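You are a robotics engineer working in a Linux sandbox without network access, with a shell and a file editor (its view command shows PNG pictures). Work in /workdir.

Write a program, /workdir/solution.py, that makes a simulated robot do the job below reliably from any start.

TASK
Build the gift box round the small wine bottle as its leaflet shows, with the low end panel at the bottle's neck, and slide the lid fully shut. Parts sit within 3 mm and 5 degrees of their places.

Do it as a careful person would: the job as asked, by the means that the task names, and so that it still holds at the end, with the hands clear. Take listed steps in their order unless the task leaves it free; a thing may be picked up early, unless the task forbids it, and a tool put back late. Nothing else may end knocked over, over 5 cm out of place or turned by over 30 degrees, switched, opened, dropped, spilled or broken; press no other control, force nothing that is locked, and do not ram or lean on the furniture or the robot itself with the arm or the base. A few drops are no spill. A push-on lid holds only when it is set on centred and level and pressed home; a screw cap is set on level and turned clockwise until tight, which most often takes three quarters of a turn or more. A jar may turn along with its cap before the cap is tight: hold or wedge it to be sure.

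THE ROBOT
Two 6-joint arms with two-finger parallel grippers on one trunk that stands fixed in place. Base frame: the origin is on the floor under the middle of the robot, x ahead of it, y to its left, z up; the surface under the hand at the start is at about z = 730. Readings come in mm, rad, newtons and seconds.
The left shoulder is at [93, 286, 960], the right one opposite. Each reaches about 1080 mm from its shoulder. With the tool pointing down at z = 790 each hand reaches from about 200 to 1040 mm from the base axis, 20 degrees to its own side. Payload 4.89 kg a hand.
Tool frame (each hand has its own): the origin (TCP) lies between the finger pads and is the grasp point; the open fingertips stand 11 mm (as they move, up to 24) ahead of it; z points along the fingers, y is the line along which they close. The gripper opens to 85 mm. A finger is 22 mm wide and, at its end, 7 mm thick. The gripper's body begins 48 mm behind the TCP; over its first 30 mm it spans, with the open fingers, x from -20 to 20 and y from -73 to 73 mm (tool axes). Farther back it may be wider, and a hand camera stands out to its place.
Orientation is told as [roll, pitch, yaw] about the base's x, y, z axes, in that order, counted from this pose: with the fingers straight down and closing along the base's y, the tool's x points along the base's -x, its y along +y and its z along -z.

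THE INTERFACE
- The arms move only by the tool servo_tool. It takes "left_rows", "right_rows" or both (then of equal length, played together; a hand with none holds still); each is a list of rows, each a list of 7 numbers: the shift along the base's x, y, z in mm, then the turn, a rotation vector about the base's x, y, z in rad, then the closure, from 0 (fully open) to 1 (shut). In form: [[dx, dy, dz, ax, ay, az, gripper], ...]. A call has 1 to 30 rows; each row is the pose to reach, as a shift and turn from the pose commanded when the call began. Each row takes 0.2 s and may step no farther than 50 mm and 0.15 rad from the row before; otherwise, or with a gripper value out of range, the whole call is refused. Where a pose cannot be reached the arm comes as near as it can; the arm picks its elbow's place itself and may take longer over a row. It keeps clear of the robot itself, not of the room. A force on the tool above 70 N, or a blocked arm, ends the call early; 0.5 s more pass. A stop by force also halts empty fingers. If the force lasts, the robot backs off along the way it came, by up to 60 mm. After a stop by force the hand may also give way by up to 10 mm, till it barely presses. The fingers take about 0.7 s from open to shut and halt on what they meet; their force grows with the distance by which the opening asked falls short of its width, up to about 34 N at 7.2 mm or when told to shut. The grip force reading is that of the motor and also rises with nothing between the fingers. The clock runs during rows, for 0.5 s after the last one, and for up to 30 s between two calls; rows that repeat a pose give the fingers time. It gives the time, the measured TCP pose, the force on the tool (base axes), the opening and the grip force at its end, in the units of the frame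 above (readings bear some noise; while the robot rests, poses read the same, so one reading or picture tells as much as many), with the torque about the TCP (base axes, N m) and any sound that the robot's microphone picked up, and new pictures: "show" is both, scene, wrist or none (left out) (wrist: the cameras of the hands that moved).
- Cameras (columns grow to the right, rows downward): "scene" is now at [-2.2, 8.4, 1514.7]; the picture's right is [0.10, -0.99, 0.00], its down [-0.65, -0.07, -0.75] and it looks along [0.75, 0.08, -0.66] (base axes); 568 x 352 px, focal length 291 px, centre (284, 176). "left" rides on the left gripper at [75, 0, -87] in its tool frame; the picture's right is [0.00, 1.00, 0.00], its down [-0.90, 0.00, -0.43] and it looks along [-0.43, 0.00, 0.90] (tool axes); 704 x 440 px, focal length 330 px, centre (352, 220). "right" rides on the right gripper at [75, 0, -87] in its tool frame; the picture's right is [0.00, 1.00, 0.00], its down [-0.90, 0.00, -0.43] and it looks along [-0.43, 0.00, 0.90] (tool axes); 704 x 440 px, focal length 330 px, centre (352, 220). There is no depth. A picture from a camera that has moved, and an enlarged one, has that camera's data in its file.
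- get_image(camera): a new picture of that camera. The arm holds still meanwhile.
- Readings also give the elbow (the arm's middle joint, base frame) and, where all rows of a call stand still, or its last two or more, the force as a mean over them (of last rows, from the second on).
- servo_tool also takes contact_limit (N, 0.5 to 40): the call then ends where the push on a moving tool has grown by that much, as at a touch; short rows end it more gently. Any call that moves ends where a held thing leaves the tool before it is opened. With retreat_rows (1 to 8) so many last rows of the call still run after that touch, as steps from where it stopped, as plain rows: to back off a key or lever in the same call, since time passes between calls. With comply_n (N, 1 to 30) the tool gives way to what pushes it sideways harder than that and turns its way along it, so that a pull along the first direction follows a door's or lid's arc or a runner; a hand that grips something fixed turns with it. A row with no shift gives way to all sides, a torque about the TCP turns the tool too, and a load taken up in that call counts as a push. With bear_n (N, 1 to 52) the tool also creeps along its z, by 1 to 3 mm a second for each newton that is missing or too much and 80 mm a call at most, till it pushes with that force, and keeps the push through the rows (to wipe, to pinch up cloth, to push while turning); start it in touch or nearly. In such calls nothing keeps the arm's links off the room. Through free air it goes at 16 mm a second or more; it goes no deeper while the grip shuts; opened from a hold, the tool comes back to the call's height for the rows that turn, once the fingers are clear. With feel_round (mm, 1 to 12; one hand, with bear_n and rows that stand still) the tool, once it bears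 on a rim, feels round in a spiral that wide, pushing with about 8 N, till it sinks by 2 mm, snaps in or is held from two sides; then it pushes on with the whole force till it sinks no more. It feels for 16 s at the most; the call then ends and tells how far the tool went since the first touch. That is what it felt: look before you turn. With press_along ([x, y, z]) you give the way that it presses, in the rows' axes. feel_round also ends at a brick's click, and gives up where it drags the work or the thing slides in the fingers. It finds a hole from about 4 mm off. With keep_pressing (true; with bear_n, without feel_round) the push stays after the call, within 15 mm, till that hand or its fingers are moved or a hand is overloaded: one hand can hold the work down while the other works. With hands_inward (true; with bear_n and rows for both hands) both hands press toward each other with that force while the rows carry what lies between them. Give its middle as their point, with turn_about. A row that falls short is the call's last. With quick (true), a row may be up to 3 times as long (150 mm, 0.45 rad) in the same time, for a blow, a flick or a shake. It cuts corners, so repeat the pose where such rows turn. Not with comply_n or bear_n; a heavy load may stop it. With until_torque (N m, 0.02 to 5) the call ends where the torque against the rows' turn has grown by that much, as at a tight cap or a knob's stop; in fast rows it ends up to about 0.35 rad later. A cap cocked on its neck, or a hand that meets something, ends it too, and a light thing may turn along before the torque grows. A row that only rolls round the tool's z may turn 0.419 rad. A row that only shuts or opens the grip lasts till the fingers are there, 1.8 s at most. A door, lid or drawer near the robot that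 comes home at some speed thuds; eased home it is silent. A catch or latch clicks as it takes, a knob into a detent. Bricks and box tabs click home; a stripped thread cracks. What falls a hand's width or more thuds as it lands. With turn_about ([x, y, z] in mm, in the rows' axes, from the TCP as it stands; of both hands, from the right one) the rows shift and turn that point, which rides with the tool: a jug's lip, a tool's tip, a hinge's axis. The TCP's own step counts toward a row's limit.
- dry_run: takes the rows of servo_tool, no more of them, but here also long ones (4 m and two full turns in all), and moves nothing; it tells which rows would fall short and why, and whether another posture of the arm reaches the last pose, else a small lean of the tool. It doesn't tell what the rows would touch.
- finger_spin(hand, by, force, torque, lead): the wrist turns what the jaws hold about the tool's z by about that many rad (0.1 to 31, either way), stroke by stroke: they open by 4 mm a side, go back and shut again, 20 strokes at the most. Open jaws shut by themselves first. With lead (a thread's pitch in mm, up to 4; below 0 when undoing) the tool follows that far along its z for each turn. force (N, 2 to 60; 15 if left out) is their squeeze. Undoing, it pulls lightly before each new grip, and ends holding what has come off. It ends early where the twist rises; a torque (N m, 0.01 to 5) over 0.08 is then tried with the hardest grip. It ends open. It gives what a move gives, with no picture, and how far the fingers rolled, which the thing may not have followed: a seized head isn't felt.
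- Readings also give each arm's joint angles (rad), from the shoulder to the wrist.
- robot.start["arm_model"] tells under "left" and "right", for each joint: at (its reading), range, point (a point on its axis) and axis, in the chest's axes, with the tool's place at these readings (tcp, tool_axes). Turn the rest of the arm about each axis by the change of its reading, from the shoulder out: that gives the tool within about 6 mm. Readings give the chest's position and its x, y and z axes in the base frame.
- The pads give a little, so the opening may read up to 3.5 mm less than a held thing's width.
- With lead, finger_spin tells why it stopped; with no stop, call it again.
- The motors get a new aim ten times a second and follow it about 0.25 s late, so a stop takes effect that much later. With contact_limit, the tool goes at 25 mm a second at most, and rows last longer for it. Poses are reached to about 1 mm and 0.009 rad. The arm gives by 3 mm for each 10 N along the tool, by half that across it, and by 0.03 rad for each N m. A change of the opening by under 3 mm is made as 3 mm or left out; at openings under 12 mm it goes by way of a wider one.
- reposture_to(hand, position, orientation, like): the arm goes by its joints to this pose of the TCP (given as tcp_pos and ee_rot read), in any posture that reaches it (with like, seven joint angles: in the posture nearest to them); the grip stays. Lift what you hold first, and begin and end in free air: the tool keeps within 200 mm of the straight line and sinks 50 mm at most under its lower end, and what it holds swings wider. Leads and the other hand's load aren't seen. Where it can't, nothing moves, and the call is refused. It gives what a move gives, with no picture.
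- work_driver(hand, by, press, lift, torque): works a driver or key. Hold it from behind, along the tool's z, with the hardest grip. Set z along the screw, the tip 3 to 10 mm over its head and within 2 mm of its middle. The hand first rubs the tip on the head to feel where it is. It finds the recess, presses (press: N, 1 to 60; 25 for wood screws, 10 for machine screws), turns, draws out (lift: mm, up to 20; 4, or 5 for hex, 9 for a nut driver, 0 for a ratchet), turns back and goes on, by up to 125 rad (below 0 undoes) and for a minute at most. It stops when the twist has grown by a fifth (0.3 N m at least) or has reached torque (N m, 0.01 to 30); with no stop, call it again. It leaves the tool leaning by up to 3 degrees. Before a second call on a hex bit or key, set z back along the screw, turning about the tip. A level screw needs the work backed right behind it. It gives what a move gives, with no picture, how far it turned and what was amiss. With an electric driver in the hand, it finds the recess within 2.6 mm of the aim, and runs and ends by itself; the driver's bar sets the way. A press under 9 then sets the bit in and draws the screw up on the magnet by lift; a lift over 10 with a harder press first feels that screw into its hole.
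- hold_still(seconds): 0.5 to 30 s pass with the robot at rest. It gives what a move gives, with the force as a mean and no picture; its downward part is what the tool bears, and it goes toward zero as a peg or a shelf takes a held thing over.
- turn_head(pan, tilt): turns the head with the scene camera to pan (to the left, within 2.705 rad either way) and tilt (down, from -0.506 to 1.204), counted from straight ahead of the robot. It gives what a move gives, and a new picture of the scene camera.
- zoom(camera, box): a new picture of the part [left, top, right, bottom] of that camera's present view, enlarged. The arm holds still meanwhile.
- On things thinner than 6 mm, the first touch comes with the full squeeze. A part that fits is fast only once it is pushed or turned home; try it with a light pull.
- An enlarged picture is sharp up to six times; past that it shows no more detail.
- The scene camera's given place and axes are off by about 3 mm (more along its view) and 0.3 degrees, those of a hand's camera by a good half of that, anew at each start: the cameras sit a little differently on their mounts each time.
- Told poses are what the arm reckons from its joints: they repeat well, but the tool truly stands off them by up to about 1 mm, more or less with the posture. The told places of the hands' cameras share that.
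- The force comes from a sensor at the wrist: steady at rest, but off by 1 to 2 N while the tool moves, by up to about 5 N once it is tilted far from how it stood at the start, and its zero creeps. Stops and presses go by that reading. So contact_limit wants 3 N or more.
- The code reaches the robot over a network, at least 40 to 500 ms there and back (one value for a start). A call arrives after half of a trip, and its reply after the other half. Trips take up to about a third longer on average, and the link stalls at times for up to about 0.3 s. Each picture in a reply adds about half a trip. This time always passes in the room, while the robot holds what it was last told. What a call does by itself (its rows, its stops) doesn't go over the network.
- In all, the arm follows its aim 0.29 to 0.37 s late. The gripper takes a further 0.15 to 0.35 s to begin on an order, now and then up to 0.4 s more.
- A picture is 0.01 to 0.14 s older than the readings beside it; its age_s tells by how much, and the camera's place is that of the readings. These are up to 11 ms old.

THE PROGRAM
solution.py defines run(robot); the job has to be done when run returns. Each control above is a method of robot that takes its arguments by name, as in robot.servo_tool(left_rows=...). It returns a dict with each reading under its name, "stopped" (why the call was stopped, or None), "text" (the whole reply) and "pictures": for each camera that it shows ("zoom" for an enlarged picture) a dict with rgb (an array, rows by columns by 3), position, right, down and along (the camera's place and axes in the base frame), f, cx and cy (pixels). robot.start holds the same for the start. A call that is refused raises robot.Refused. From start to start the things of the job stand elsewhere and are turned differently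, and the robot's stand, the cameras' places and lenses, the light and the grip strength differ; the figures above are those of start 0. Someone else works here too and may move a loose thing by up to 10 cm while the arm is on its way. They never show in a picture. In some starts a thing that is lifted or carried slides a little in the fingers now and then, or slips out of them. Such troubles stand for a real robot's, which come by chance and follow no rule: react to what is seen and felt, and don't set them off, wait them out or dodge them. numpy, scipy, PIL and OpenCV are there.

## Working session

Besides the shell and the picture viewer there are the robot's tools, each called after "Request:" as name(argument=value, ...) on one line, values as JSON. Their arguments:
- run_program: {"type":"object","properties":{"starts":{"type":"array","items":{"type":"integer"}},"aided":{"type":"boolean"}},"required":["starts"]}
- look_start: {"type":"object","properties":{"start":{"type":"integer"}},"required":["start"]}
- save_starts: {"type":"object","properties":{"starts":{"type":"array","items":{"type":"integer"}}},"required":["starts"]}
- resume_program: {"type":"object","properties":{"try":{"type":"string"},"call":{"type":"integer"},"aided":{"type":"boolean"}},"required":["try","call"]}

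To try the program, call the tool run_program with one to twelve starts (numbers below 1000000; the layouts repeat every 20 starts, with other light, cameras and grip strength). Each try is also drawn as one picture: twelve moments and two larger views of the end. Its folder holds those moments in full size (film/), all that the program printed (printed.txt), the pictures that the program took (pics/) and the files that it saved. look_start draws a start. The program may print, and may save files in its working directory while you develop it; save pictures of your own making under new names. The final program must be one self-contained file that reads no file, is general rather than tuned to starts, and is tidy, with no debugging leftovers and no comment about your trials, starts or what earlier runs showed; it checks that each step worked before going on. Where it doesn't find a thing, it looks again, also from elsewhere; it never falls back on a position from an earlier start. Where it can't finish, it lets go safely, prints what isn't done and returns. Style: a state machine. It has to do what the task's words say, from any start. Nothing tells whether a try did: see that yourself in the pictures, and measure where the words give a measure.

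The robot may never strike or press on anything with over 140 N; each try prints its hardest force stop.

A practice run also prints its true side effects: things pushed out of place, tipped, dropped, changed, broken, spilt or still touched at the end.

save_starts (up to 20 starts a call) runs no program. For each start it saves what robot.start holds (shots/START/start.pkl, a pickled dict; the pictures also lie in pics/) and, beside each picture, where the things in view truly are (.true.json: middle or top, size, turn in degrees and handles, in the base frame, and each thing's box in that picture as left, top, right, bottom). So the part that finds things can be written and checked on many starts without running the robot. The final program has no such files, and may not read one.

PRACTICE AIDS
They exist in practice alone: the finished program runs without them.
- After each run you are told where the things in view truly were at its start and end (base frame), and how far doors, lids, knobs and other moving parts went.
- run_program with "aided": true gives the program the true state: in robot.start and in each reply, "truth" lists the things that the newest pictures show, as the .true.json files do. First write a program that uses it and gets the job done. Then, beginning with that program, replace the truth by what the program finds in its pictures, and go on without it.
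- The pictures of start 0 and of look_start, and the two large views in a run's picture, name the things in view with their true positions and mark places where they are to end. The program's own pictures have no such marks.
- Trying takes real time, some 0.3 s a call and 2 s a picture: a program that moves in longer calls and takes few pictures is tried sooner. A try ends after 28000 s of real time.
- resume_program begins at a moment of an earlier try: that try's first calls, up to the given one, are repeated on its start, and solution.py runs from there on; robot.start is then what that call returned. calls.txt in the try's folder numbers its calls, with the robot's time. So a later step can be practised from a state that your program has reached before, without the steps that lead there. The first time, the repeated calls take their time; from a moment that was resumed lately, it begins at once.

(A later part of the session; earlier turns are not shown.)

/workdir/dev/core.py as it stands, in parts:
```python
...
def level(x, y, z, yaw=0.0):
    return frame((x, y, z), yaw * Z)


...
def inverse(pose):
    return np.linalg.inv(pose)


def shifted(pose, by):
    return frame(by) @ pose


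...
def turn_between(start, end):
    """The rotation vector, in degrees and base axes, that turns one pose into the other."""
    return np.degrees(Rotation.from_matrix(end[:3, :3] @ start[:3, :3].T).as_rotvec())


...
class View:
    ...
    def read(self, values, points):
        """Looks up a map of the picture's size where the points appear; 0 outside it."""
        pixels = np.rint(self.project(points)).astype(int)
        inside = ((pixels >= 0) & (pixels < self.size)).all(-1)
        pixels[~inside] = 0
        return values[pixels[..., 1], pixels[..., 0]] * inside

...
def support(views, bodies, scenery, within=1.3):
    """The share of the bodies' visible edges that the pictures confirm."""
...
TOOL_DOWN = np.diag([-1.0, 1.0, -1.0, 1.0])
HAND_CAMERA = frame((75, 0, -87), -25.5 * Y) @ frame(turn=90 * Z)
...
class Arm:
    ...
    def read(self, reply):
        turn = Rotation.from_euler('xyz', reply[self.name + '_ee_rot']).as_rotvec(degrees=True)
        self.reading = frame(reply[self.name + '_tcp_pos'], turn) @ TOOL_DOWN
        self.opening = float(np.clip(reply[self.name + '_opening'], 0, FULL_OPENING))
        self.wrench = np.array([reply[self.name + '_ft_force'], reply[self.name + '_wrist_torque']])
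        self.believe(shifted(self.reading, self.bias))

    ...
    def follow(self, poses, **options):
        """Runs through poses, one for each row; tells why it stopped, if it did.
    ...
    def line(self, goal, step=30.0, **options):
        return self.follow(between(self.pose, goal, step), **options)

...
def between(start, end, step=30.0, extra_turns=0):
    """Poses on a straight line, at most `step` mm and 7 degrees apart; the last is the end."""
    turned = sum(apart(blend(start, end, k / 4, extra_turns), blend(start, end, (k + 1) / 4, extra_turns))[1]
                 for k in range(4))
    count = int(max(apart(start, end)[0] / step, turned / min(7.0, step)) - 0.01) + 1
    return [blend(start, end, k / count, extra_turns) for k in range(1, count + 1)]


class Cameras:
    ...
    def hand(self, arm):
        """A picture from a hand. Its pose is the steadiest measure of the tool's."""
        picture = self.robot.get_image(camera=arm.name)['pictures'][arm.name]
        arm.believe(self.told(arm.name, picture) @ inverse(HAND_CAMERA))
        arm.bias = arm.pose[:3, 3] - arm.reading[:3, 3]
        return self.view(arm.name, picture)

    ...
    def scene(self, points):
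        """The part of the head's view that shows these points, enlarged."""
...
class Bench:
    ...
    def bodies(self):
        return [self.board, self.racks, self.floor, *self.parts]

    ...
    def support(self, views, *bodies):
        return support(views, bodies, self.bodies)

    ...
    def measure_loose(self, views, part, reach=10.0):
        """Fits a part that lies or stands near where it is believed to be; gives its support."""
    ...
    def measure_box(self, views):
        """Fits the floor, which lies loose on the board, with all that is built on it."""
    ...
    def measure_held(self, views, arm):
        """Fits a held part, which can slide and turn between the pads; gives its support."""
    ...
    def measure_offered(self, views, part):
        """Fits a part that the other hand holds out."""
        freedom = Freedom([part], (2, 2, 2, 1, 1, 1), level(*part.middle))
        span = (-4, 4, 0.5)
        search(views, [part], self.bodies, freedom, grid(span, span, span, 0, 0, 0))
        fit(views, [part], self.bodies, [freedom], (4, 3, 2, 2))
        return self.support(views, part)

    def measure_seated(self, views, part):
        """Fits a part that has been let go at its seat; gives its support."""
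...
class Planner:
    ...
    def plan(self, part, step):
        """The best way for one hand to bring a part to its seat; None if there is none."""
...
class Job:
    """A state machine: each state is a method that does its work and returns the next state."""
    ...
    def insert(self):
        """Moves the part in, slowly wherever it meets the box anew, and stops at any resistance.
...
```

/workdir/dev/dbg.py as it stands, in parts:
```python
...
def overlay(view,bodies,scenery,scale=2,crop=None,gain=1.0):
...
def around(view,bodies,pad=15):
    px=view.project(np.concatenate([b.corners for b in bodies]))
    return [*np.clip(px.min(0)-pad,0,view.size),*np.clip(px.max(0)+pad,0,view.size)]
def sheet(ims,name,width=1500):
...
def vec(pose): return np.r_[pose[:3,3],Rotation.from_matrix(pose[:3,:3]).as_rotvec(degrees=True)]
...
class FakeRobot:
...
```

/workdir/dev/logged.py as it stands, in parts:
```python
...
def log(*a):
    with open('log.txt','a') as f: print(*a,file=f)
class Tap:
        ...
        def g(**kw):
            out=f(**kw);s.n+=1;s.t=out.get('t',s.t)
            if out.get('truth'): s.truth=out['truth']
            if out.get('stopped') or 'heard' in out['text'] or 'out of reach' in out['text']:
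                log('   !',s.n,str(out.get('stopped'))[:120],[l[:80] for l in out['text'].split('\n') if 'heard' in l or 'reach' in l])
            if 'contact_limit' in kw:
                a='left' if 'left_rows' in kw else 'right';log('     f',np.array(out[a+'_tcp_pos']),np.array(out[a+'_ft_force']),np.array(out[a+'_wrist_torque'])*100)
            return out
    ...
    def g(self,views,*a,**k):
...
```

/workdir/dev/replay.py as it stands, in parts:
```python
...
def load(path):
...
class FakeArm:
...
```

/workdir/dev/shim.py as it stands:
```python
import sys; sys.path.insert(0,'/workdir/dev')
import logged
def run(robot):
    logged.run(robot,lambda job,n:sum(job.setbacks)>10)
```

```bash
cd /workdir/dev && cat > lg.sh <<'E'
#!/bin/bash
# lg.sh run step
awk -v s=$2 '/^[a-z]/{on=($3==s && $1!="choose")} on' /workdir/runs/$1/log.txt | sed -e 's/(\(left\|right\) hand): the force.*//' -e 's/ real .*//' -e 's/ [0-9.]*s$//' -e 's/  */ /g' | cut -c1-130
E
chmod +x lg.sh; ./lg.sh 021_start23 2
```

```text
approach step 2 call 56 t 129
 13 loose d [ 0.7 0.1 -0.1] [-0. 0.2 -0.5] sup [0.99, 0.97] 0.98 at [ 606.3 -145.3 790.5]
grip step 2 call 59 t 136
 f [ 605.4 -145. 832.6] [0.1 0.3 1.6] [-4. 2. 3.]
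 opening 18.0
lift step 2 call 61 t 142
 f [ 605.3 -145. 861.9] [ 0.3 -0.1 -0.2] [ 4. 5. -1.]
carry step 2 call 62 t 144
align step 2 call 63 t 148
 13 box d [0.1 0.2 0.4] [0. 0. 0.2] sup [0.95, 0.98] 0.95 at [736.6 119.7 749.9]
 14 held d [-1.4 -0.5 1.7] [ 0.2 -0. 0.4] sup [0.98, 0.9] 0.93 at [683.3 226.6 822. ]
 f [684.6 228.6 860.4] [ 0. -0.1 1.2] [ 1. 1. -1.]
insert step 2 call 66 t 150
 ! 67 stopped in row 12 
 f [684.1 228.4 838.5] [-0.4 0. 1.3] [ 3. 6. -1.]
 ! 69 stopped in row 5 
 f [684.1 228.3 838.4] [-0.5 -0.8 1.6] [13. 7. -2.]
 SETBACK the corner post sticks 7 mm before its seat
recover step 2 call 70 t 158
 f [684.3 228.2 860.3] [-0.1 -0.5 0.5] [ 8. 1. -1.]
align step 2 call 71 t 160
 14 box d [ 0.2 0.3 -0.3] [ 0.1 -0. 0. ] sup [0.99, 0.98, 0.97] 0.94 at [736.8 120. 749.5]
 15 held d [-0. 0. -0.1] [ 0. 0.2 -0.1] sup [0.96, 0.91, 0.67] 0.85 at [684.2 227.8 820. ]
 f [684.3 228.3 860.1] [-0.4 -0.1 0.5] [ 2. -5. 0.]
insert step 2 call 77 t 176
 ! 78 stopped in row 12 
 f [683.9 228.3 838.4] [-0.3 -0.3 1.9] [ 4. 12. 2.]
 ! 80 stopped in row 6 
 f [683.9 228.3 838.1] [1.2 0.4 0.1] [-5. 7. 1.]
 SETBACK the corner post sticks 7 mm before its seat
recover step 2 call 81 t 183
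 f [684.5 228.5 860. ] [-0.3 -0.3 0.6] [ 3. -2. -2.]
align step 2 call 82 t 185
 15 box d [ 0.2 -0.1 -0. ] [-0. 0. -0.2] sup [0.95, 0.98, 0.97] 0.93 at [737.1 119.8 749.5]
 16 held d [ 0.1 0.1 -0. ] [ 0.2 -0. 0. ] sup [0.95, 0.9, 0.69] 0.84 at [684.5 227.6 819.7]
 f [684.4 228.2 859.8] [-0.4 -0.5 0.6] [ 8. -3. 0.]
insert step 2 call 88 t 201
 ! 89 stopped in row 13 
 f [684.7 228.3 838.2] [-0.8 -0.3 1.3] [ 8. -9. 1.]
 ! 91 stopped in row 6 
 f [684.7 228.4 837.9] [0.2 0.6 0.3] [-4. 2. 0.]
 SETBACK the corner post sticks 7 mm before its seat
recover step 2 call 92 t 209
 f [684.3 228.4 860.2] [ 0.4 -0.4 0. ] [ 5. 7. -3.]
align step 2 call 93 t 211
 16 box d [ 0.4 -0.3 -0. ] [-0.1 0.1 -0.1] sup [0.91, 0.97, 1.0] 0.94 at [737.4 119.5 749.5]
 17 held d [ 0.7 0.1 -0.7] [ 0.1 -0.1 0.2] sup [0.95, 0.9, 0.6] 0.77 at [685.4 227.4 819.2]
 f [683.9 228.2 859.9] [ 0.5 -0.1 0.9] [1. 9. 2.]
insert step 2 call 99 t 226
 ! 100 stopped in row 13 
 f [684.2 228.3 838.4] [0.9 0.5 1.6] [-3. 1. -1.]
 ! 102 stopped in row 5 
 f [684.1 228.2 837.9] [-0.1 0.2 0.3] [-2. 12. 2.]
 SETBACK the corner post sticks 6 mm before its seat
recover step 2 call 103 t 233
 f [683.7 228.4 859.9] [0.1 0.5 0.6] [-4. 2. 0.]
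align step 2 call 104 t 235
 17 box d [-0.4 0.2 -0. ] [ 0. -0. 0.3] sup [0.92, 0.99, 1.0] 0.94 at [737. 119.7 749.5]
 18 held d [ 0.4 0.1 -0.3] [-0.1 0.1 0.1] sup [0.95, 0.91, 0.8] 0.87 at [684.8 227.8 818.6]
 f [684.5 228.4 860. ] [-0.1 0.1 1.4] [-1. 1. -3.]
insert step 2 call 110 t 250
 ! 111 stopped in row 13 
 f [684. 227.7 838.8] [-1. 0.6 2.1] [-6. 5. 1.]
 ! 113 stopped in row 5 
 f [684.2 227.6 838.8] [-1.2 0.4 1.7] [-2. 4. 0.]
 SETBACK the corner post sticks 7 mm before its seat
recover step 2 call 114 t 258
 f [684.6 227.6 860.7] [-0.4 0.2 0.1] [-2. -3. -3.]
align step 2 call 115 t 260
 18 box d [-0. -0.3 0.1] [-0. -0. -0.] sup [0.95, 0.98, 0.99] 0.94 at [737. 119.5 749.5]
 19 held d [ 0.2 -0.1 -0.3] [0. 0.1 0.1] sup [0.85, 0.88, 0.78] 0.83 at [685.9 226.9 819.3]
 f [683.4 226.6 860.5] [0.3 0.2 0.6] [-2. 6. 0.]
insert step 2 call 121 t 275
 ! 122 stopped in row 13 
 f [683.8 227.8 838.3] [0.3 0.8 1.8] [5. 1. 2.]
 ! 124 stopped in row 5 
 f [683.7 227.5 838.5] [0.6 1. 1.9] [2. 9. 2.]
 SETBACK the corner post sticks 6 mm before its seat
recover step 2 call 125 t 283
 f [683.8 226.4 860.6] [-0.1 0.3 0.5] [-5. 0. -1.]
align step 2 call 126 t 285
 19 box d [ 0. -0.1 0. ] [ 0. -0. 0.1] sup [0.95, 0.99, 0.96] 0.94 at [737. 119.3 749.6]
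 20 held d [ 0.2 0.2 -0.2] [0.1 0. 0.1] sup [0.83, 0.91, 0.79] 0.84 at [685.2 226. 818.9]
 f [682.6 229. 860.5] [-0.1 -0.1 0.6] [ 2. -1. 2.]
insert step 2 call 132 t 300
 ! 133 stopped in row 13 
 f [682.9 228.5 838.2] [ 0.6 -1.3 2.1] [-2. 7. 2.]
 f [682.6 229.1 832.7] [ 0. -0.6 2.7] [8. 6. 2.]
 short -0.6
release step 2 call 135 t 306
inspect step 2 call 137 t 310
 20 box d [-0.8 0.9 0. ] [ 0. -0.1 0. ] sup [0.98, 0.93] 0.93 at [736.2 120.2 749.6]
 21 seated d [-0.5 0.2 1.1] [ 0.3 -0.5 -0.7] sup [0.98, 0.86] 0.9 at [683.1 228.1 792. ]
 built [(0, 0.9, 173), (1, 0.9, 317)]
```

```bash
cd /workdir/dev && cat > ov.py <<'E'
import sys
from replay import *
def show(files,size=420,pad=14,measure=True):
    ims=[]
    for f in files:
        f=glob.glob('/workdir/runs/%s/m%03d_*.pkl'%(f.split('/')[0],int(f.split('/')[1])))[0]
        views,b,args=load(f);part=b.bodies[args[0]]
        if not measure: pass
        elif 'held' in f: b.measure_held(views,FakeArm(args[1],part))
        elif 'seated' in f: b.measure_seated(views,part)
        elif 'offered' in f: b.measure_offered(views,part)
        else: b.measure_loose(views,part)
        print(f[-26:],part.middle,[round(b.support([v],part),2) for v in views])
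        for v in views:
            c=around(v,[part],pad);sc=min(6,size/max(c[2]-c[0],c[3]-c[1],1))
            ims.append(overlay(v,[part]+[x for x in b.box if x is not part],b.bodies,sc,c,1.8))
    sheet(ims,'/tmp/a.png',1500)
if __name__=='__main__': show(sys.argv[1:])
E
python3 ov.py 021_start23/15 021_start23/17
```

```text
/021_start23/m015_held.pkl [684.2 227.8 820. ] [np.float64(0.96), np.float64(0.91), np.float64(0.67)]
/021_start23/m017_held.pkl [685.4 227.4 819.2] [np.float64(0.95), np.float64(0.9), np.float64(0.6)]
```

View /tmp/a.png

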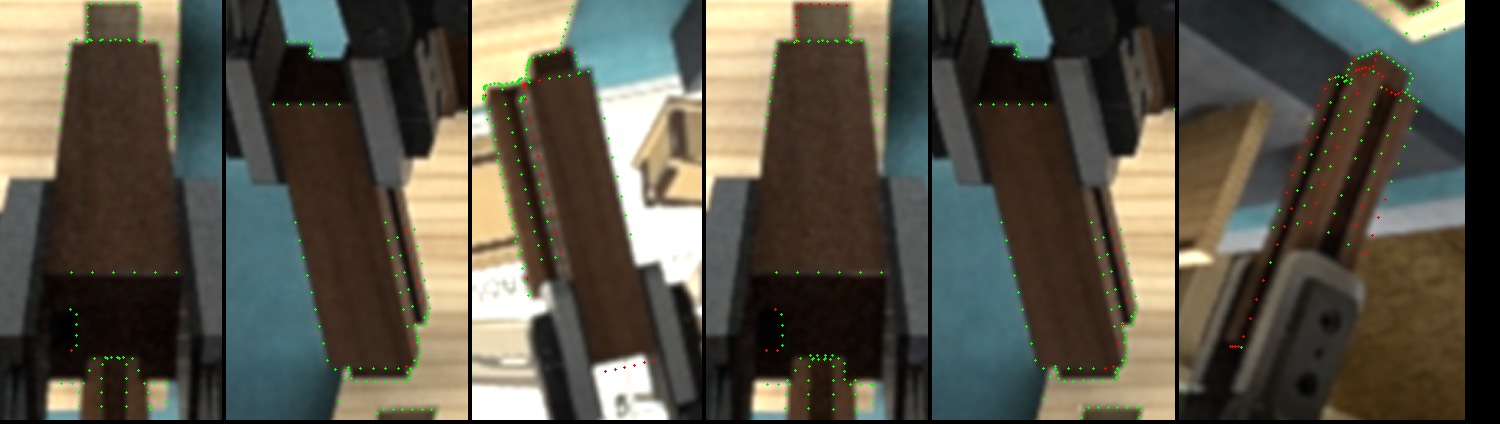

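```bash
cd /workdir/dev && grep -m6 -n "post\|cradle\|panel\|lid" ../tab.txt; python3 - <<'E'
import json,glob
d=json.load(open(sorted(glob.glob('/workdir/shots/1/pics/*scene.true.json')+glob.glob('/workdir/shots/1/*scene.true.json'))[0]))
for t in (d if isinstance(d,list) else d.get('things',d)): print(str(t)[:230])
E
./lg.sh 021_start26 3 | grep -v "stopped\|^recover\|^insert\|^align"; ./lg.sh 021_start28 7 | grep -v "stopped\|^recover\|^insert\|^align"
```

```text
2:    bottle foot cradle         [952.0, 361.0, 756.0] [70.0, 8.0, 27.0] 122.0 0 [742.0, 769.0] []
3:    bottle neck cradle         [720.0, 356.0, 766.0] [44.0, 8.0, 37.0] -90.0 0 [747.0, 784.0] []
4:    grooved walnut corner post [705.0, -245.0, 790.0] [18.0, 18.0, 83.0] -180.0 0 [748.0, 832.0] []
5:    grooved walnut corner post [705.0, -195.0, 790.0] [18.0, 18.0, 83.0] -90.0 0 [748.0, 832.0] []
6:    grooved walnut corner post [705.0, -145.0, 790.0] [18.0, 18.0, 83.0] -90.0 0 [748.0, 832.0] []
7:    grooved walnut corner post [705.0, -95.0, 790.0] [18.0, 18.0, 83.0] 0.0 0 [748.0, 832.0] []
{'name': 'grooved walnut corner post', 'centre': [605.0, -95.0, 790.0], 'size': [18.0, 18.0, 83.0], 'yaw': 0.0, 'tilt': 0, 'foot_top_z': [748.0, 832.0], 'box': [328, 193, 335, 209]}
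{'name': 'grooved walnut corner post', 'centre': [605.0, -145.0, 790.0], 'size': [18.0, 18.0, 83.0], 'yaw': -90.0, 'tilt': 0, 'foot_top_z': [748.0, 832.0], 'box': [341, 194, 349, 210]}
{'name': 'grooved walnut corner post', 'centre': [605.0, -195.0, 790.0], 'size': [18.0, 18.0, 83.0], 'yaw': -90.0, 'tilt': 0, 'foot_top_z': [748.0, 832.0], 'box': [354, 195, 363, 211]}
{'name': 'grooved walnut corner post', 'centre': [605.0, -245.0, 790.0], 'size': [18.0, 18.0, 83.0], 'yaw': -180.0, 'tilt': 0, 'foot_top_z': [748.0, 832.0], 'box': [367, 196, 377, 213]}
{'name': 'railed side panel', 'centre': [736.0, 420.0, 785.0], 'size': [206.0, 16.0, 76.0], 'yaw': -90.0, 'tilt': 1, 'foot_top_z': [747.0, 823.0], 'box': [189, 160, 237, 176]}
{'name': 'railed side panel', 'centre': [791.0, 420.0, 785.0], 'size': [206.0, 16.0, 76.0], 'yaw': -90.0, 'tilt': 1, 'foot_top_z': [747.0, 823.0], 'box': [194, 152, 240, 167]}
{'name': 'tall end panel', 'centre': [675.0, 356.0, 785.0], 'size': [94.0, 8.0, 76.0], 'yaw': -90.0, 'tilt': 0, 'foot_top_z': [747.0, 823.0], 'box': [211, 172, 236, 185]}
{'name': 'low end panel', 'centre': [675.0, 484.0, 779.0], 'size': [94.0, 6.0, 64.0], 'yaw': -90.0, 'tilt': 0, 'foot_top_z': [747.0, 811.0], 'box': [183, 172, 207, 182]}
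{'name': 'bottle neck cradle', 'centre': [620.0, 356.0, 766.0], 'size': [44.0, 8.0, 37.0], 'yaw': -90.0, 'tilt': 0, 'foot_top_z': [747.0, 784.0], 'box': [215, 189, 227, 196]}
{'name': 'bottle foot cradle', 'centre': [548.0, 511.0, 744.0], 'size': [70.0, 8.0, 27.0], 'yaw': 97.0, 'tilt': 0, 'foot_top_z': [730.0, 757.0], 'box': [170, 203, 189, 209]}
{'name': 'small wine bottle', 'centre': [808.0, -300.0, 840.0], 'size': [52.0, 52.0, 196.0], 'yaw': 78.0, 'tilt': 0, 'foot_top_z': [742.0, 938.0], 'box': [369, 141, 391, 182]}
{'name': 'small sliding lid', 'centre': [715.0, -166.0, 769.0], 'size': [222.0, 85.0, 22.0], 'yaw': -90.0, 'tilt': 0, 'foot_top_z': [758.0, 780.0], 'box': [321, 178, 376, 198]}
{'name': 'teal kit board', 'centre': [720.0, 120.0, 748.0], 'size': [880.0, 310.0, 37.0], 'yaw': -90.0, 'tilt': 0, 'foot_top_z': [730.0, 767.0], 'box': [170, 158, 389, 225]}
{'name': 'gift box leaflet', 'centre': [989.0, 345.0, 863.0], 'size': [420.0, 193.0, 265.0], 'yaw': -90.0, 'tilt': 0, 'foot_top_z': [730.0, 995.0], 'box': [200, 92, 286, 160]}
{'name': 'mortised gift box floor', 'centre': [735.0, 120.0, 749.0], 'size': [246.0, 134.0, 14.0], 'yaw': -90.0, 'tilt': 0, 'foot_top_z': [742.0, 756.0], 'box': [250, 167, 309, 195]}
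{'name': 'ice pail leaflet', 'centre': [989.0, -105.0, 863.0], 'size': [420.0, 193.0, 265.0], 'yaw': -90.0, 'tilt': 0, 'foot_top_z': [730.0, 995.0], 'box': [288, 97, 382, 167]}
approach step 3 call 71 t 136
 16 loose d [ 0.6 -0.2 -0.1] [0. 0.2 0.2] sup [0.88, 0.94] 0.91 at [ 653.8 -444.9 790.6]
grip step 3 call 74 t 140
 f [ 656. -445.4 829. ] [0.3 0.1 0.2] [-4. 5. 0.]
 opening 18.0
lift step 3 call 76 t 146
 f [ 655.9 -445.1 858.2] [ 0.1 -0.3 -0.3] [ 4. 0. -2.]
carry step 3 call 77 t 148
 16 box d [0.1 0.4 0.2] [0. 0. 0.] sup [0.89, 0.98] 0.9 at [783.6 -79.3 749.7]
 17 held d [-0.3 -0.1 0.4] [-0.3 -0.3 -0. ] sup [0.91, 0.85] 0.88 at [ 732. -186.7 820.4]
 f [ 733.4 -188.7 858.3] [ 0. -0.4 0.4] [5. 0. 0.]
 f [ 733.4 -188.6 834.6] [0.3 0.1 0.9] [2. 7. 1.]
 f [ 733.3 -188.5 834.5] [0.1 0.3 1.2] [-1. 7. 2.]
 SETBACK the corner post sticks 6 mm before its seat
 f [ 733.2 -188.6 856.3] [ 0.1 -0.5 -1.1] [6. 2. 0.]
 17 box d [ 0.2 -0.2 -0.2] [-0. 0. 0.1] sup [0.88, 0.98, 0.61] 0.78 at [783.8 -79.5 749.5]
 18 held d [-0.2 -0.1 -0.1] [-0.1 0.1 -0.1] sup [0.9, 0.82, 0.68] 0.79 at [ 731.9 -187.9 818.2]
 f [ 734.4 -188.6 856.3] [-0.1 -0.7 -0.5] [ 9. -1. 0.]
 f [ 734.2 -188.8 834.4] [-0.3 0.1 0.9] [-1. 1. 1.]
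 f [ 734.2 -188.7 834.3] [ 0.1 -0.1 0.5] [3. 0. 0.]
 SETBACK the corner post sticks 5 mm before its seat
 f [ 734. -188.4 856.1] [ 0. 0.1 -0.7] [-3. 1. -1.]
 18 box d [-0.3 0.2 0.1] [-0. -0. 0.] sup [0.97, 0.98, 0.96] 0.89 at [783.5 -79.3 749.6]
 19 held d [-0. 0.1 0.2] [-0. 0. -0.1] sup [0.91, 0.83, 0.68] 0.8 at [ 732.2 -187.8 818.3]
 f [ 733.9 -187.5 856. ] [ 0.3 -0.6 -0.6] [8. 5. 0.]
 f [ 733.9 -187.3 834.9] [-0.3 -0.1 0.5] [-4. 1. 0.]
 f [ 733.8 -187.3 834.8] [ 0. -0.1 0.4] [-2. 0. 0.]
 SETBACK the corner post sticks 6 mm before its seat
 f [ 733.7 -187.3 856.6] [ 0.3 0. -0.7] [ 0. 4. -1.]
 19 box d [ 0.4 -0.3 -0. ] [0. 0. 0.] sup [0.86, 0.98, 0.57] 0.79 at [783.9 -79.6 749.6]
 20 held d [-0. -0.1 -0.1] [-0.1 0. -0.1] sup [0.9, 0.86, 0.72] 0.82 at [ 732.2 -187. 818.7]
 f [ 733.9 -187.6 856.5] [ 0.3 0. -0.4] [-2. 5. 0.]
 f [ 733.9 -187.8 834.4] [ 0.2 -0.2 0.4] [-2. 1. -1.]
 f [ 733.9 -187.9 834.4] [-0.2 -0.2 0.4] [-3. -3. 0.]
 SETBACK the corner post sticks 6 mm before its seat
 f [ 734. -187.8 856.1] [ 0. 0.1 -0.8] [-2. 1. -1.]
 20 box d [-0.2 0.2 -0. ] [-0. 0. 0.] sup [0.92, 0.98, 0.61] 0.79 at [783.7 -79.4 749.5]
 21 held d [-0. 0. -0.1] [-0. 0. -0.1] sup [0.88, 0.83, 0.72] 0.8 at [ 732.1 -187.2 818.1]
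 f [ 733.7 -189.5 856.7] [ 0.1 0.3 -0.2] [-5. 2. -1.]
 f [ 734.3 -188.9 834.7] [ 0.4 -0.1 0.4] [ 9. 3. -1.]
 f [ 734.2 -188.9 834.6] [0.2 0.2 0.8] [8. 6. 0.]
 SETBACK the corner post sticks 6 mm before its seat
 f [ 734.3 -189.8 856.3] [ 0.4 -0.1 -0.1] [ 0. 5. -1.]
 21 box d [0.1 0. 0. ] [-0. -0. -0.] sup [0.91, 0.98, 0.81] 0.84 at [783.8 -79.4 749.6]
 22 held d [0. 0.1 0.1] [ 0. 0. -0.1] sup [0.83, 0.86, 0.72] 0.79 at [ 732.4 -189. 818.4]
 f [ 732.8 -188.4 856.6] [ 0.2 -0.5 -0.4] [ 5. 2. -2.]
 f [ 732.8 -188.5 828.8] [ 0.9 -0.3 0.7] [ 4. 10. -1.]
 short -0.6
release step 3 call 137 t 275
inspect step 3 call 139 t 279
 22 box d [ 0.1 -0.1 -0.1] [ 0.1 0. -0. ] sup [0.95, 0.95] 0.91 at [783.9 -79.5 749.4]
 23 seated d [-0.4 -0.2 0.2] [-0.1 -0.2 -0.1] sup [0.97, 0.87] 0.92 at [ 731.9 -187.9 790.9]
 built [(1, 0.8, 339), (0, 1.0, 122), (2, 1.0, 100)]
approach step 7 call 197 t 422
 34 loose d [-1.2 0.7 0.7] [0.2 0.5 0.6] sup [0.98, 0.54] 0.75 at [841.9 369.1 789.1]
grip step 7 call 200 t 426
 f [841.7 369.8 833.6] [-0.2 -0.1 -0.6] [ 3. -3. 1.]
 opening 16.0
lift step 7 call 202 t 432
 f [841.4 369.7 873.8] [ 0. 0. -1.5] [ 1. 1. -3.]
carry step 7 call 203 t 434
 34 box d [-0.2 1. -0.4] [ 0.1 -0.2 0.1] sup [0.89, 0.92] 0.88 at [786. 68.9 751.8]
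 35 held d [ 0.6 -0.7 -1.4] [ 0.4 -0.1 0. ] sup [0.92, 0.88] 0.89 at [833.7 67.2 893.5]
 f [832. 70.1 940.8] [-0.4 -0.1 -1.2] [ 1. -4. -1.]
 f [832.9 70.3 914.5] [-0.3 0.1 2.1] [-23. -7. 0.]
 short 70.0
 35 box d [ 0.4 -0. 0.4] [-0.1 0.1 -0.1] sup [0.74, 0.88] 0.81 at [786.4 68.9 752.1]
 36 held d [-0.4 -1.5 0.3] [-2.5 1. 0.1] sup [0.94, 0.85] 0.87 at [833.4 66.5 868.8]
 SETBACK the side panel has caught and moved in the fingers
 f [832.4 70.2 935.3] [ 0. 0. -1.5] [-2. 2. -2.]
 36 box d [-0.4 -0.1 -0.4] [ 0.1 -0.1 0.1] sup [0.89, 0.9, 0.5] 0.84 at [786. 68.8 751.7]
 37 held d [-0.3 -0.1 -0.5] [-0.1 0.3 0. ] sup [0.93, 0.86, 0.85] 0.86 at [832.5 66.5 889. ]
 f [831.1 70.3 936.9] [-0.5 -0.4 -1.2] [ 6. -6. -2.]
 37 box d [-0.5 -0.3 0.3] [-0. -0. -0.1] sup [0.85, 0.91, 0.35] 0.83 at [785.5 68.5 751.9]
 38 held d [-0.2 -0.3 0.2] [-0. 0.2 -0.1] sup [0.9, 0.86, 0.83] 0.85 at [832.3 68. 890.6]
 f [831.1 70.1 936.8] [-0.2 0. -1. ] [ 0. -2. 0.]
 f [831.7 70.1 914.6] [-0.5 0.4 2.2] [-24. -3. -1.]
 short 70.0
 38 box d [-0.1 0.1 0.3] [-0.1 0. -0.1] sup [0.76, 0.9] 0.8 at [785.4 68.6 752.2]
 39 held d [ 0.6 -1. -0.4] [-2.6 -0.7 0.1] sup [0.99, 0.84] 0.87 at [833.2 66.9 868. ]
 SETBACK the side panel has caught and moved in the fingers
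 f [831.3 70.2 935. ] [-0.1 0.5 -1.6] [-6. -1. -3.]
 39 box d [-0. 0.1 -0.4] [ 0.1 -0.1 0.1] sup [0.79, 0.92, 0.35] 0.83 at [785.4 68.8 751.9]
 40 held d [ 0.1 -0.3 0.3] [-0.2 -0.1 0.1] sup [0.97, 0.86, 0.83] 0.87 at [832.8 67.1 888.5]
 f [831.1 69.4 936.3] [-0.4 0.1 -1.4] [-1. -4. 0.]
 40 box d [-0.7 0.2 -0.1] [-0. 0.1 -0.1] sup [0.61, 0.9, 0.55] 0.82 at [784.7 68.9 751.7]
 41 held d [-0.1 0.3 -0.3] [-0. 0.1 0.1] sup [0.96, 0.82, 0.82] 0.84 at [832.2 68.5 889.7]
 f [831.2 69.6 936.5] [-0.2 0.2 -0.7] [-2. -1. 0.]
 f [830.9 69.4 914.4] [-0.3 1. 2.7] [-32. -3. -1.]
 short 70.0
 41 box d [ 0.6 -0.2 0.3] [-0.1 -0. 0. ] sup [0.49, 0.91] 0.79 at [785.3 68.7 752. ]
 42 held d [ 0.6 -0.9 -0.5] [-2.4 -0.8 -0. ] sup [0.99, 0.85] 0.88 at [832.8 67.4 867.4]
 SETBACK the side panel has caught and moved in the fingers
 f [830.9 69.3 935.3] [-0.6 0.1 -1.2] [-2. -8. -2.]
 42 box d [-0.5 0.2 -0.2] [ 0.1 0. -0. ] sup [0.53, 0.92, 0.45] 0.83 at [784.8 68.9 751.8]
 43 held d [-0.1 -0.2 0.1] [-0. 0.1 0. ] sup [0.97, 0.86, 0.7] 0.82 at [832.4 67.4 888.3]
 f [831.4 67.6 936.1] [-0.4 0.3 -1.3] [-3. -4. -2.]
 43 box d [ 0.5 -0.3 0.2] [-0. -0. 0.1] sup [0.81, 0.91, 0.0] 0.81 at [785.3 68.6 752. ]
 44 held d [ 0.1 -0.2 0. ] [-0. -0.1 0. ] sup [0.96, 0.89, 0.86] 0.89 at [831.9 67.5 889.1]
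 f [831.4 67.2 936.1] [ 0. 0.4 -0.8] [-6. 2. -2.]
 f [831.4 66.9 919.3] [-1. 0. 0.5] [ 1. -12. -2.]
 SETBACK the side panel sticks 75 mm before its seat
 f [831.1 66.8 941.6] [-0.4 0.3 -1.3] [-5. -3. -3.]
 44 box d [ 0.2 -0. -0.2] [ 0. 0. -0.] sup [0.83, 0.93, 0.0] 0.84 at [785.5 68.6 751.8]
 45 held d [ 0. 0. -0.] [ 0. -0.1 -0. ] sup [0.97, 0.89, 0.89] 0.9 at [832.1 66.7 894.4]
 f [831.2 69.7 941.2] [-0.1 -0.5 -0.6] [ 5. 0. -2.]
 f [831. 69.6 919.3] [-0.3 0.4 0.6] [-6. -2. -2.]
 SETBACK the side panel sticks 75 mm before its seat
 f [831.2 69.7 941.6] [-0.5 -0.2 -1.5] [ 4. -4. -4.]
 45 box d [-0.1 -0.1 0.2] [-0. 0. 0.] sup [0.83, 0.94, 0.0] 0.82 at [785.4 68.5 752. ]
 46 held d [ 0.1 0.1 -0.1] [ 0.2 -0.1 -0. ] sup [0.96, 0.88, 0.89] 0.9 at [832.1 69.8 894.4]
 f [833.2 68.6 941.1] [-0.7 -0.1 -0.9] [ 0. -10. -3.]
 f [833. 68.8 913.8] [-0.3 -0.6 -0.9] [ 7. -2. -1.]
 short 70.0
 46 box d [ 0.3 0.3 -0.1] [0.1 0. 0. ] sup [0.74, 0.89] 0.88 at [785.7 68.7 751.9]
 47 held d [0. 0.3 0.5] [-0. -0. 0.] sup [0.97, 0.87] 0.89 at [834.2 68.7 866.9]
 f [833.2 67.4 913.9] [-0.1 0. -1. ] [ 1. 0. -1.]
 f [832.9 68.1 843.9] [1.1 0.3 0. ] [ -6. -30. 19.]
 short -0.4
release step 7 call 279 t 594
inspect step 7 call 281 t 598
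 47 box d [-0.3 -0.2 0. ] [-0. 0. -0.] sup [0.71, 0.87] 0.85 at [785.3 68.5 751.9]
 48 seated d [ 0.1 -0. -0.3] [0.3 0.4 0.3] sup [0.98, 0.86] 0.91 at [832.4 68.3 796.6]
 built [(0, 0.9, 192), (2, 0.8, 199), (3, 1.0, 119), (1, 0.9, 103), (5, 0.7, 68), (6, 0.6, 178), (4, 0.8, 46)]
```

```bash
cd /workdir && cat > solution.py <<'E'
import sys; sys.path.insert(0,'/workdir/dev')
import logged
from dbg import *
def stop(job,n):
    if n!='insert': return False
    arm=job.plan.arm;part=arm.load;g=arm.pose.copy();log=logged.log
    def told(tag):
        b=arm.pose.copy();v=job.cameras.hand(arm);log('  told-believed',tag,np.round(arm.pose[:3,3]-b[:3,3],2).tolist(),np.round(turn_between(b,arm.pose),2).tolist());return v
    told('aligned');top=shifted(g,-19.5*Z);arm.line(top,5.0);told('down')
    for d in [(x,0) for x in (-2,-1.5,-1,-.5,0,.5,1,1.5,2)]+[(-1,y) for y in (-2,-1.5,-1,-.5,.5,1,1.5,2)]:
        p=shifted(top,(*d,0));arm.line(p,5.0);told(str(d));q=arm.pose.copy()
        s=arm.follow(between(q,shifted(p,-8*Z),0.8),contact_limit=4)
        v=job.cameras.hand(arm);fl=job.bench.floor.pose.copy();job.bench.measure_box([v])
        print(d,'from',np.round(q[:3,3]-g[:3,3],2)[:2],'stop',bool(s),'at',np.round(arm.pose[:3,3]-g[:3,3]+(0,0,29.5),2),'box',np.round(job.bench.floor.pose[:3,3],2))
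        arm.line(p,3.0)
    return True
def run(robot):
    logged.run(robot,stop,cp='/workdir/runs/021_start26/cp71.pkl')
E
```

```text
(no output)
```

Request:
resume_program(try="021_start26", call=71)

```text
start 26: the program ran to its end; ended at 244 s after 98 calls; force stops 0; side effects: gift post3 is still touched; picture: runs/022_start26/film.png
truly, at the start (base frame, mm): grooved walnut corner post middle [655.0, -295.0, 790.0], turned 0.0 degrees; grooved walnut corner post middle [655.0, -345.0, 790.0], turned -90.0 degrees; grooved walnut corner post middle [655.0, -395.0, 790.0], turned -90.0 degrees; grooved walnut corner post middle [655.0, -445.0, 790.0], turned -180.0 degrees; railed side panel middle [786.0, 220.0, 785.0], turned -90.0 degrees; railed side panel middle [841.0, 220.0, 785.0], turned -90.0 degrees; tall end panel middle [725.0, 156.0, 785.0], turned -90.0 degrees; low end panel middle [725.0, 284.0, 779.0], turned -90.0 degrees; bottle neck cradle middle [670.0, 156.0, 766.0], turned -90.0 degrees; bottle foot cradle middle [622.0, 377.0, 734.0], turned 19.0 degrees; small wine bottle middle [877.0, -497.0, 840.0], turned -54.0 degrees; small sliding lid middle [765.0, -366.0, 769.0], turned -90.0 degrees; teal kit board middle [770.0, -80.0, 748.0], turned -90.0 degrees
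truly, at the end (base frame, mm): grooved walnut corner post middle [836.0, -188.0, 790.0], turned 90.0 degrees; grooved walnut corner post middle [836.0, 28.0, 790.0], turned 180.0 degrees; grooved walnut corner post middle [733.0, 28.0, 790.0], turned -90.0 degrees; grooved walnut corner post middle [732.0, -186.0, 800.0], turned 0.0 degrees; railed side panel middle [786.0, 220.0, 785.0], turned -90.0 degrees; railed side panel middle [841.0, 220.0, 785.0], turned -90.0 degrees; tall end panel middle [725.0, 156.0, 785.0], turned -90.0 degrees; low end panel middle [725.0, 284.0, 779.0], turned -90.0 degrees; bottle neck cradle middle [670.0, 156.0, 766.0], turned -90.0 degrees; bottle foot cradle middle [622.0, 377.0, 734.0], turned 19.0 degrees; small wine bottle middle [877.0, -497.0, 840.0], turned -54.0 degrees; small sliding lid middle [765.0, -366.0, 769.0], turned -90.0 degrees; mortised gift box floor middle [784.0, -80.0, 749.0], turned -90.0 degrees; teal kit board middle [770.0, -80.0, 748.0], turned -90.0 degrees; ice pail leaflet middle [1039.0, -305.0, 863.0], turned -90.0 degrees; gift box leaflet middle [1039.0, 145.0, 863.0], turned -90.0 degrees
(-2, 0) from [-2.  -0.1] stop True at [-2.  -0.1  6.5] box [783.7 -79.3 756.9]
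(-1.5, 0) from [-1.7 -0.1] stop True at [-1.2  1.1  5.7] box [783.3 -79.2 756.9]
(-1, 0) from [-1.3 -0.9] stop False at [-0.9  0.3  1.9] box [783.6 -79.3 756.7]
(-0.5, 0) from [-1.5  0.1] stop True at [-0.1  0.   5.9] box [783.6 -79.3 756.8]
(0, 0) from [-0.2 -0.1] stop True at [-0.4  0.1  5.7] box [783.5 -79.1 756.8]
(0.5, 0) from [ 0.4 -0.1] stop True at [ 0.2 -0.1  6.3] box [783.2 -79.3 756.7]
(1, 0) from [ 1.5 -0.3] stop True at [ 1.4 -0.1  7.5] box [783.5 -79.3 756.9]
(1.5, 0) from [ 1.4 -0. ] stop True at [ 1.2 -0.   7. ] box [783.5 -79.2 756.8]
(2, 0) from [ 2.2 -0.1] stop True at [2.4 0.2 7.4] box [783.6 -79.2 756.7]
(-1, -2) from [-0.8 -1.9] stop True at [-0.6 -1.2  6.3] box [783.7 -79.4 756.8]
(-1, -1.5) from [-0.4 -2.5] stop True at [-1.2 -1.1  6.3] box [783.6 -79.7 756.7]
(-1, -1) from [-1.2 -1.6] stop True at [-0.8 -0.9  5.6] box [783.4 -79.8 756.8]
(-1, -0.5) from [-0.9 -0.9] stop True at [-1.1  0.1  5.4] box [783.3 -79.5 757. ]
(-1, 0.5) from [-0.8 -0.2] stop True at [-0.9  0.3  5. ] box [783.5 -79.4 756.8]
(-1, 1) from [-1.5  1.4] stop True at [-1.4  0.9  5.3] box [783.3 -79.4 756.7]
(-1, 1.5) from [-1.5  1.9] stop True at [-0.7  0.7  5.7] box [783.5 -79.4 756.6]
(-1, 2) from [-1.   2.1] stop True at [-0.8  2.8  7.5] box [783.2 -79.4 756.7]
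setbacks [0, 0, 0, 0, 0, 0, 0, 0, 0, 0, 0, 0, 0] real 216
```

```bash
cd /workdir && grep -a "told-bel\|held\| box " runs/022*/log.txt | head -14 | cut -c1-150
```

```text
   1 box d [0.4 0.2 0.1] [0. 0. 0.] sup [0.87, 0.98] 0.9 at [783.9 -79.5 749.6] 0.2s
   2 held d [-0.4 -0.1  0.6] [-0.  -0.2  0.1] sup [0.88, 0.81] 0.84 at [ 731.4 -187.6  820.4] 0.1s
  told-believed aligned [0.11, 0.16, 0.29] [0.18, -0.03, -0.04]
  told-believed down [0.27, -0.32, 0.36] [-0.34, -0.05, -0.55]
  told-believed (-2, 0) [-0.0, -0.12, -0.33] [0.19, -0.01, 0.05]
   2 box d [-0.2  0.2  0.3] [-0.1 -0.  -0.1] sup [0.75] 0.84 at [783.7 -79.3 749.8] 0.1s
  told-believed (-1.5, 0) [-0.21, -0.12, -0.34] [-0.34, 0.14, 0.06]
   2 box d [-0.4  0.1  0. ] [ 0.  -0.  -0.1] sup [0.78] 0.86 at [783.3 -79.2 749.9] 0.1s
  told-believed (-1, 0) [-0.27, -0.91, 0.26] [0.2, 0.03, 0.05]
   2 box d [ 0.3 -0.1 -0.2] [ 0.  -0.  -0.1] sup [0.75] 0.85 at [783.6 -79.3 749.7] 0.1s
  told-believed (-0.5, 0) [-0.98, 0.08, -0.13] [0.19, 0.04, 0.05]
   2 box d [-0.  -0.1  0.2] [-0.  0. -0.] sup [0.84] 0.88 at [783.6 -79.3 749.8] 0.1s
  told-believed (0, 0) [-0.17, -0.12, -0.63] [0.19, 0.03, 0.05]
   2 box d [-0.1  0.2 -0. ] [ 0. -0.  0.] sup [0.8] 0.87 at [783.5 -79.1 749.8] 0.1s
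```

```bash
cd /workdir && cat > solution.py <<'E'
import sys; sys.path.insert(0,'/workdir/dev')
from dbg import *
import pickle
np.set_printoptions(precision=2,suppress=True,linewidth=200)
def run(robot):
    job=Job(robot);a=job.arms[1];C=job.cameras
    g=level(733,-188,1000,20)@TOOL_DOWN
    a.line(g)
    def told(): return C.told('right',robot.get_image(camera='right')['pictures']['right'])@inverse(HAND_CAMERA)
    def err(p,c): return np.r_[p[:3,3]-c[:3,3],turn_between(c,p)]
    cmd=g;rng=np.random.default_rng(0)
    print('first',err(told(),cmd))
    moves=[(0,0,0),(0,0,-5),(0,0,-5),(0,0,-5),(.5,0,0),(.5,0,0),(.5,0,0),(-.5,0,0),(-.5,0,0),(0,.5,0),(0,.5,0),(0,.5,0),(0,-.5,0),(0,-.5,0),(0,0,-2),(0,0,-2),(0,0,-2),(0,0,10),(0,0,-5),(0,0,-5),(0,0,0),(0,0,0)]
    for i,m in enumerate(moves):
        n=max(1,int(np.linalg.norm(m)/1));hold=1 if i%2 else 6
        rows=[[*(np.array(m)*(k+1)/n),0,0,0,0] for k in range(n)]+[[*m,0,0,0,0]]*hold
        r=robot.servo_tool(right_rows=np.array(rows,float).tolist(),show='none');cmd=shifted(cmd,m);a.read(r)
        e1=err(told(),cmd)
        r2=robot.hold_still(seconds=1.5);e2=err(told(),cmd)
        print(m,hold,'read',err(a.reading,cmd),'told',e1,'later',np.abs(e2-e1).max().round(2))
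E
```

```text
(no output)
```

Request:
run_program(starts=[26])

```text
start 26: the program ran to its end; ended at 93 s after 90 calls; force stops 0; side effects: none; picture: runs/023_start26/film.png
truly, at the start (base frame, mm): grooved walnut corner post middle [655.0, -295.0, 790.0], turned 0.0 degrees; grooved walnut corner post middle [655.0, -345.0, 790.0], turned -90.0 degrees; grooved walnut corner post middle [655.0, -395.0, 790.0], turned -90.0 degrees; grooved walnut corner post middle [655.0, -445.0, 790.0], turned -180.0 degrees; railed side panel middle [786.0, 220.0, 785.0], turned -90.0 degrees; railed side panel middle [841.0, 220.0, 785.0], turned -90.0 degrees; tall end panel middle [725.0, 156.0, 785.0], turned -90.0 degrees; low end panel middle [725.0, 284.0, 779.0], turned -90.0 degrees; bottle neck cradle middle [670.0, 156.0, 766.0], turned -90.0 degrees; bottle foot cradle middle [622.0, 377.0, 734.0], turned 19.0 degrees; small wine bottle middle [877.0, -497.0, 840.0], turned -54.0 degrees; small sliding lid middle [765.0, -366.0, 769.0], turned -90.0 degrees; teal kit board middle [770.0, -80.0, 748.0], turned -90.0 degrees
truly, at the end (base frame, mm): grooved walnut corner post middle [655.0, -295.0, 790.0], turned 0.0 degrees; grooved walnut corner post middle [655.0, -345.0, 790.0], turned -90.0 degrees; grooved walnut corner post middle [655.0, -395.0, 790.0], turned -90.0 degrees; grooved walnut corner post middle [655.0, -445.0, 790.0], turned -180.0 degrees; railed side panel middle [786.0, 220.0, 785.0], turned -90.0 degrees; railed side panel middle [841.0, 220.0, 785.0], turned -90.0 degrees; tall end panel middle [725.0, 156.0, 785.0], turned -90.0 degrees; low end panel middle [725.0, 284.0, 779.0], turned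 -90.0 degrees; bottle neck cradle middle [670.0, 156.0, 766.0], turned -90.0 degrees; bottle foot cradle middle [622.0, 377.0, 734.0], turned 19.0 degrees; small wine bottle middle [877.0, -497.0, 840.0], turned -54.0 degrees; small sliding lid middle [765.0, -366.0, 769.0], turned -90.0 degrees; mortised gift box floor middle [785.0, -80.0, 749.0], turned -90.0 degrees; teal kit board middle [770.0, -80.0, 748.0], turned -90.0 degrees; ice pail leaflet middle [1039.0, -305.0, 863.0], turned -90.0 degrees
first [-2.01  0.62  0.13 -0.1   0.18  0.01]
(0, 0, 0) 6 read [ 0.   -0.2  -0.2  -0.15  0.07 -0.06] told [-1.23  0.41 -0.11 -0.08  0.14 -0.02] later 0.0
(0, 0, -5) 1 read [-0.1   0.    0.1  -0.15  0.07 -0.06] told [-1.14  0.43  0.39 -0.08  0.14  0.  ] later 0.11
(0, 0, -5) 6 read [ 0.2  -0.3  -0.3  -0.15  0.07 -0.06] told [-0.93  0.43  0.09 -0.08  0.14 -0.  ] later 0.01
(0, 0, -5) 1 read [ 0.2  -0.2   0.   -0.15  0.07 -0.06] told [-1.26  0.27  0.38 -0.06  0.15  0.01] later 0.11
(0.5, 0, 0) 6 read [-0.3  -0.2   0.1  -0.15  0.07 -0.06] told [-1.75  0.27  0.49 -0.06  0.15  0.02] later 0.0
(0.5, 0, 0) 1 read [ 0.   -0.3   0.1  -0.15  0.07 -0.06] told [-1.04  0.23  0.38 -0.07  0.15 -0.02] later 0.1
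(0.5, 0, 0) 6 read [-0.5  -0.3   0.1  -0.15  0.07 -0.06] told [-1.54  0.32  0.38 -0.07  0.15 -0.01] later 0.0
(-0.5, 0, 0) 1 read [ 0.   -0.3   0.1  -0.15  0.07 -0.06] told [-1.05  0.33  0.38 -0.07  0.15 -0.01] later 0.0
(-0.5, 0, 0) 6 read [ 0.5  -0.3   0.1  -0.15  0.07 -0.06] told [-0.55  0.23  0.38 -0.07  0.15 -0.01] later 0.1
(0, 0.5, 0) 1 read [-0.3   0.2  -0.2  -0.15  0.07 -0.06] told [-1.52  0.84  0.41 -0.07  0.13  0.  ] later 0.11
(0, 0.5, 0) 6 read [-0.2  -0.4  -0.2  -0.15  0.07 -0.06] told [-1.43  0.23  0.3  -0.07  0.14 -0.  ] later 0.0
(0, 0.5, 0) 1 read [-0.3  -0.1  -0.1  -0.15  0.07 -0.06] told [-1.36  0.54  0.28 -0.06  0.16 -0.02] later 0.0
(0, -0.5, 0) 6 read [-0.3   0.4   0.   -0.15  0.07 -0.06] told [-1.36  1.05  0.28 -0.05  0.16 -0.02] later 0.01
(0, -0.5, 0) 1 read [-0.4  -0.1  -0.1  -0.15  0.07 -0.06] told [-1.64  0.51  0.28 -0.07  0.15 -0.02] later 0.1
(0, 0, -2) 6 read [-0.3  -0.1  -0.3  -0.15  0.07 -0.06] told [-1.47  0.69  0.19 -0.05  0.15  0.02] later 0.0
(0, 0, -2) 1 read [-0.4   0.1  -0.3  -0.15  0.07 -0.06] told [-1.55  0.55 -0.01 -0.07  0.15 -0.  ] later 0.1
(0, 0, -2) 6 read [-0.3  -0.3   0.   -0.15  0.07 -0.06] told [-1.33  0.45  0.6  -0.06  0.14 -0.  ] later 0.01
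(0, 0, 10) 1 read [-0.4   0.1   0.   -0.15  0.07 -0.06] told [-1.62  0.54  0.41 -0.06  0.14 -0.02] later 0.11
(0, 0, -5) 6 read [-0.5  -0.2   0.1  -0.15  0.07 -0.06] told [-1.72  0.46  0.41 -0.06  0.13 -0.01] later 0.0
(0, 0, -5) 1 read [-0.1  -0.1  -0.2  -0.15  0.07 -0.06] told [-1.65  0.36  0.29 -0.06  0.15  0.  ] later 0.09
(0, 0, 0) 6 read [-0.1  -0.1  -0.2  -0.15  0.07 -0.06] told [-1.66  0.36  0.38 -0.06  0.15  0.  ] later 0.01
(0, 0, 0) 1 read [-0.1  -0.1  -0.2  -0.15  0.07 -0.06] told [-1.66  0.35  0.38 -0.07  0.16  0.  ] later 0.01
```

```bash
cd /workdir/dev && cp shim.py ../solution.py; cat > /tmp/p5.py <<'E'
import sys; sys.path.insert(0,'/workdir/dev')
from dbg import *
np.set_printoptions(precision=2,suppress=True,linewidth=200)
for s in range(8):
    j=Job(FakeRobot(s));o=[]
    for a in j.arms:
        c=j.cameras.told(a.name,a.robot.start['pictures'][a.name])
        o.append(vec(inverse(a.reading)@c@inverse(HAND_CAMERA)))
    print(s,*o)
E
python3 /tmp/p5.py; grep -h " kit " ../runs/021*/log.txt | awk '{print}' | grep -v "None" | sed 's/.*sup//' | cut -c1-110 | grep "\] \[" | head -16; head -30 ../runs/023_start26/calls.txt | cut -c1-220 | sed -n 3,9p
```

```text
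0 [ 0.37 -0.53 -0.06 -0.   -0.01  0.03] [ 1.17  0.46 -0.22 -0.05 -0.02 -0.06]
1 [-0.85  0.16 -0.24  0.02 -0.03  0.  ] [-0.06 -0.65 -0.38 -0.02 -0.02 -0.  ]
2 [-0.6  -0.41 -0.08 -0.01 -0.06 -0.06] [ 0.42 -0.45 -0.68  0.05  0.01 -0.06]
3 [-0.58  0.38  0.01  0.02  0.01 -0.01] [-0.12 -0.92 -0.42  0.   -0.01  0.01]
4 [-0.8   0.48 -0.08 -0.07  0.05 -0.04] [-0.35 -0.94 -0.45  0.   -0.04 -0.05]
5 [ 0.14 -1.23  0.23  0.05  0.03 -0.04] [ 1.45 -0.26 -0.16  0.09  0.03 -0.05]
6 [ 0.44 -0.19 -0.34  0.02  0.01 -0.01] [ 0.65  0.74 -0.76 -0.07  0.03 -0.04]
7 [ 0.01 -0.89 -0.09  0.09  0.01  0.02] [ 1.07  0.04 -0.32  0.04 -0.02  0.01]
 [0.94, 1.0, 0.98, 1.0] [-0.9 -0.2 -3.1  1.3  0.3  1.4] at [833.3 119.  747.3] 0.3s
 [1.0, 1.0, 1.0, 0.99] [-0.3 -1.4 -1.5 -0.2  1.3  0.5] at [834.6 120.2 747.4] 0.5s
 [1.0, 1.0, 0.99, 1.0] [-1.2  0.7  2.9 -0.8  1.1  0.6] at [734.2 118.6 747.9] 0.3s
 [1.0, 1.0, 0.99, 0.99] [-1.8  0.4 -2.7 -2.2  0.4  2. ] at [734.1 119.2 750.2] 0.3s
 [0.98, 1.0, 0.99, 1.0] [-0.7  1.4 -6.9 -0.3  3.4 -1.8] at [734.7 120.4 752.4] 0.6s
 [1.0, 0.99, 1.0, 0.99] [-0.1 -0.4  0.8 -1.5 -1.8  1.5] at [736.1 119.3 749.4] 0.3s
 [1.0, 1.0, 0.99, 1.0] [ 0.2 -1.7  2.1 -0.4 -0.7  2.8] at [783.7  19.1 746.5] 0.3s
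 [1.0, 0.99, 1.0, 0.99] [-1.7  1.2  0.9  0.2 -1.   0.2] at [784.3  19.6 749.8] 0.3s
 [1.0, 1.0, 1.0, 1.0] [-0.4  3.  -3.7 -1.   1.9 -2. ] at [784.5 -80.5 751.1] 0.3s
 [1.0, 1.0, 1.0, 0.99] [ 0.8 -0.3 -2.4 -1.3  0.2  1.6] at [784.  -80.  749.4] 0.4s
 [0.99, 1.0, 0.99, 0.98] [-2.1  1.3 -6.8  1.   1.3 -1.7] at [786.   70.3 753.1] 0.7s
 [1.0, 0.99, 1.0, 0.99] [-1.6  0.4 -3.9 -1.1 -1.8  3.7] at [786.1  68.8 752.4] 0.4s
 [1.0, 1.0, 0.99, 1.0] [-1.   1.1 -3.4  2.   0.1  0.9] at [785.5  20.3 750.1] 0.6s
 [1.0, 0.99, 0.99, 0.99] [ 0.2 -0.9  0.9 -1.6 -0.3  2.7] at [786.1  18.7 750.8] 0.5s
 [1.0, 1.0, 0.91, 1.0] [-0.9 -0.8  4.4 -0.8  0.8  0.9] at [885.9  18.7 744.2] 0.3s
 [1.0, 0.99, 1.0, 0.99] [ 0.5 -0.9  5.8 -0.4  2.3  3.8] at [886.4  19.4 745.9] 0.4s
3 4.9 s servo_tool
4 5.0 s get_image
5 7.0 s hold_still
6 7.1 s get_image
7 9.0 s servo_tool
8 9.1 s get_image
9 11.2 s hold_still
```

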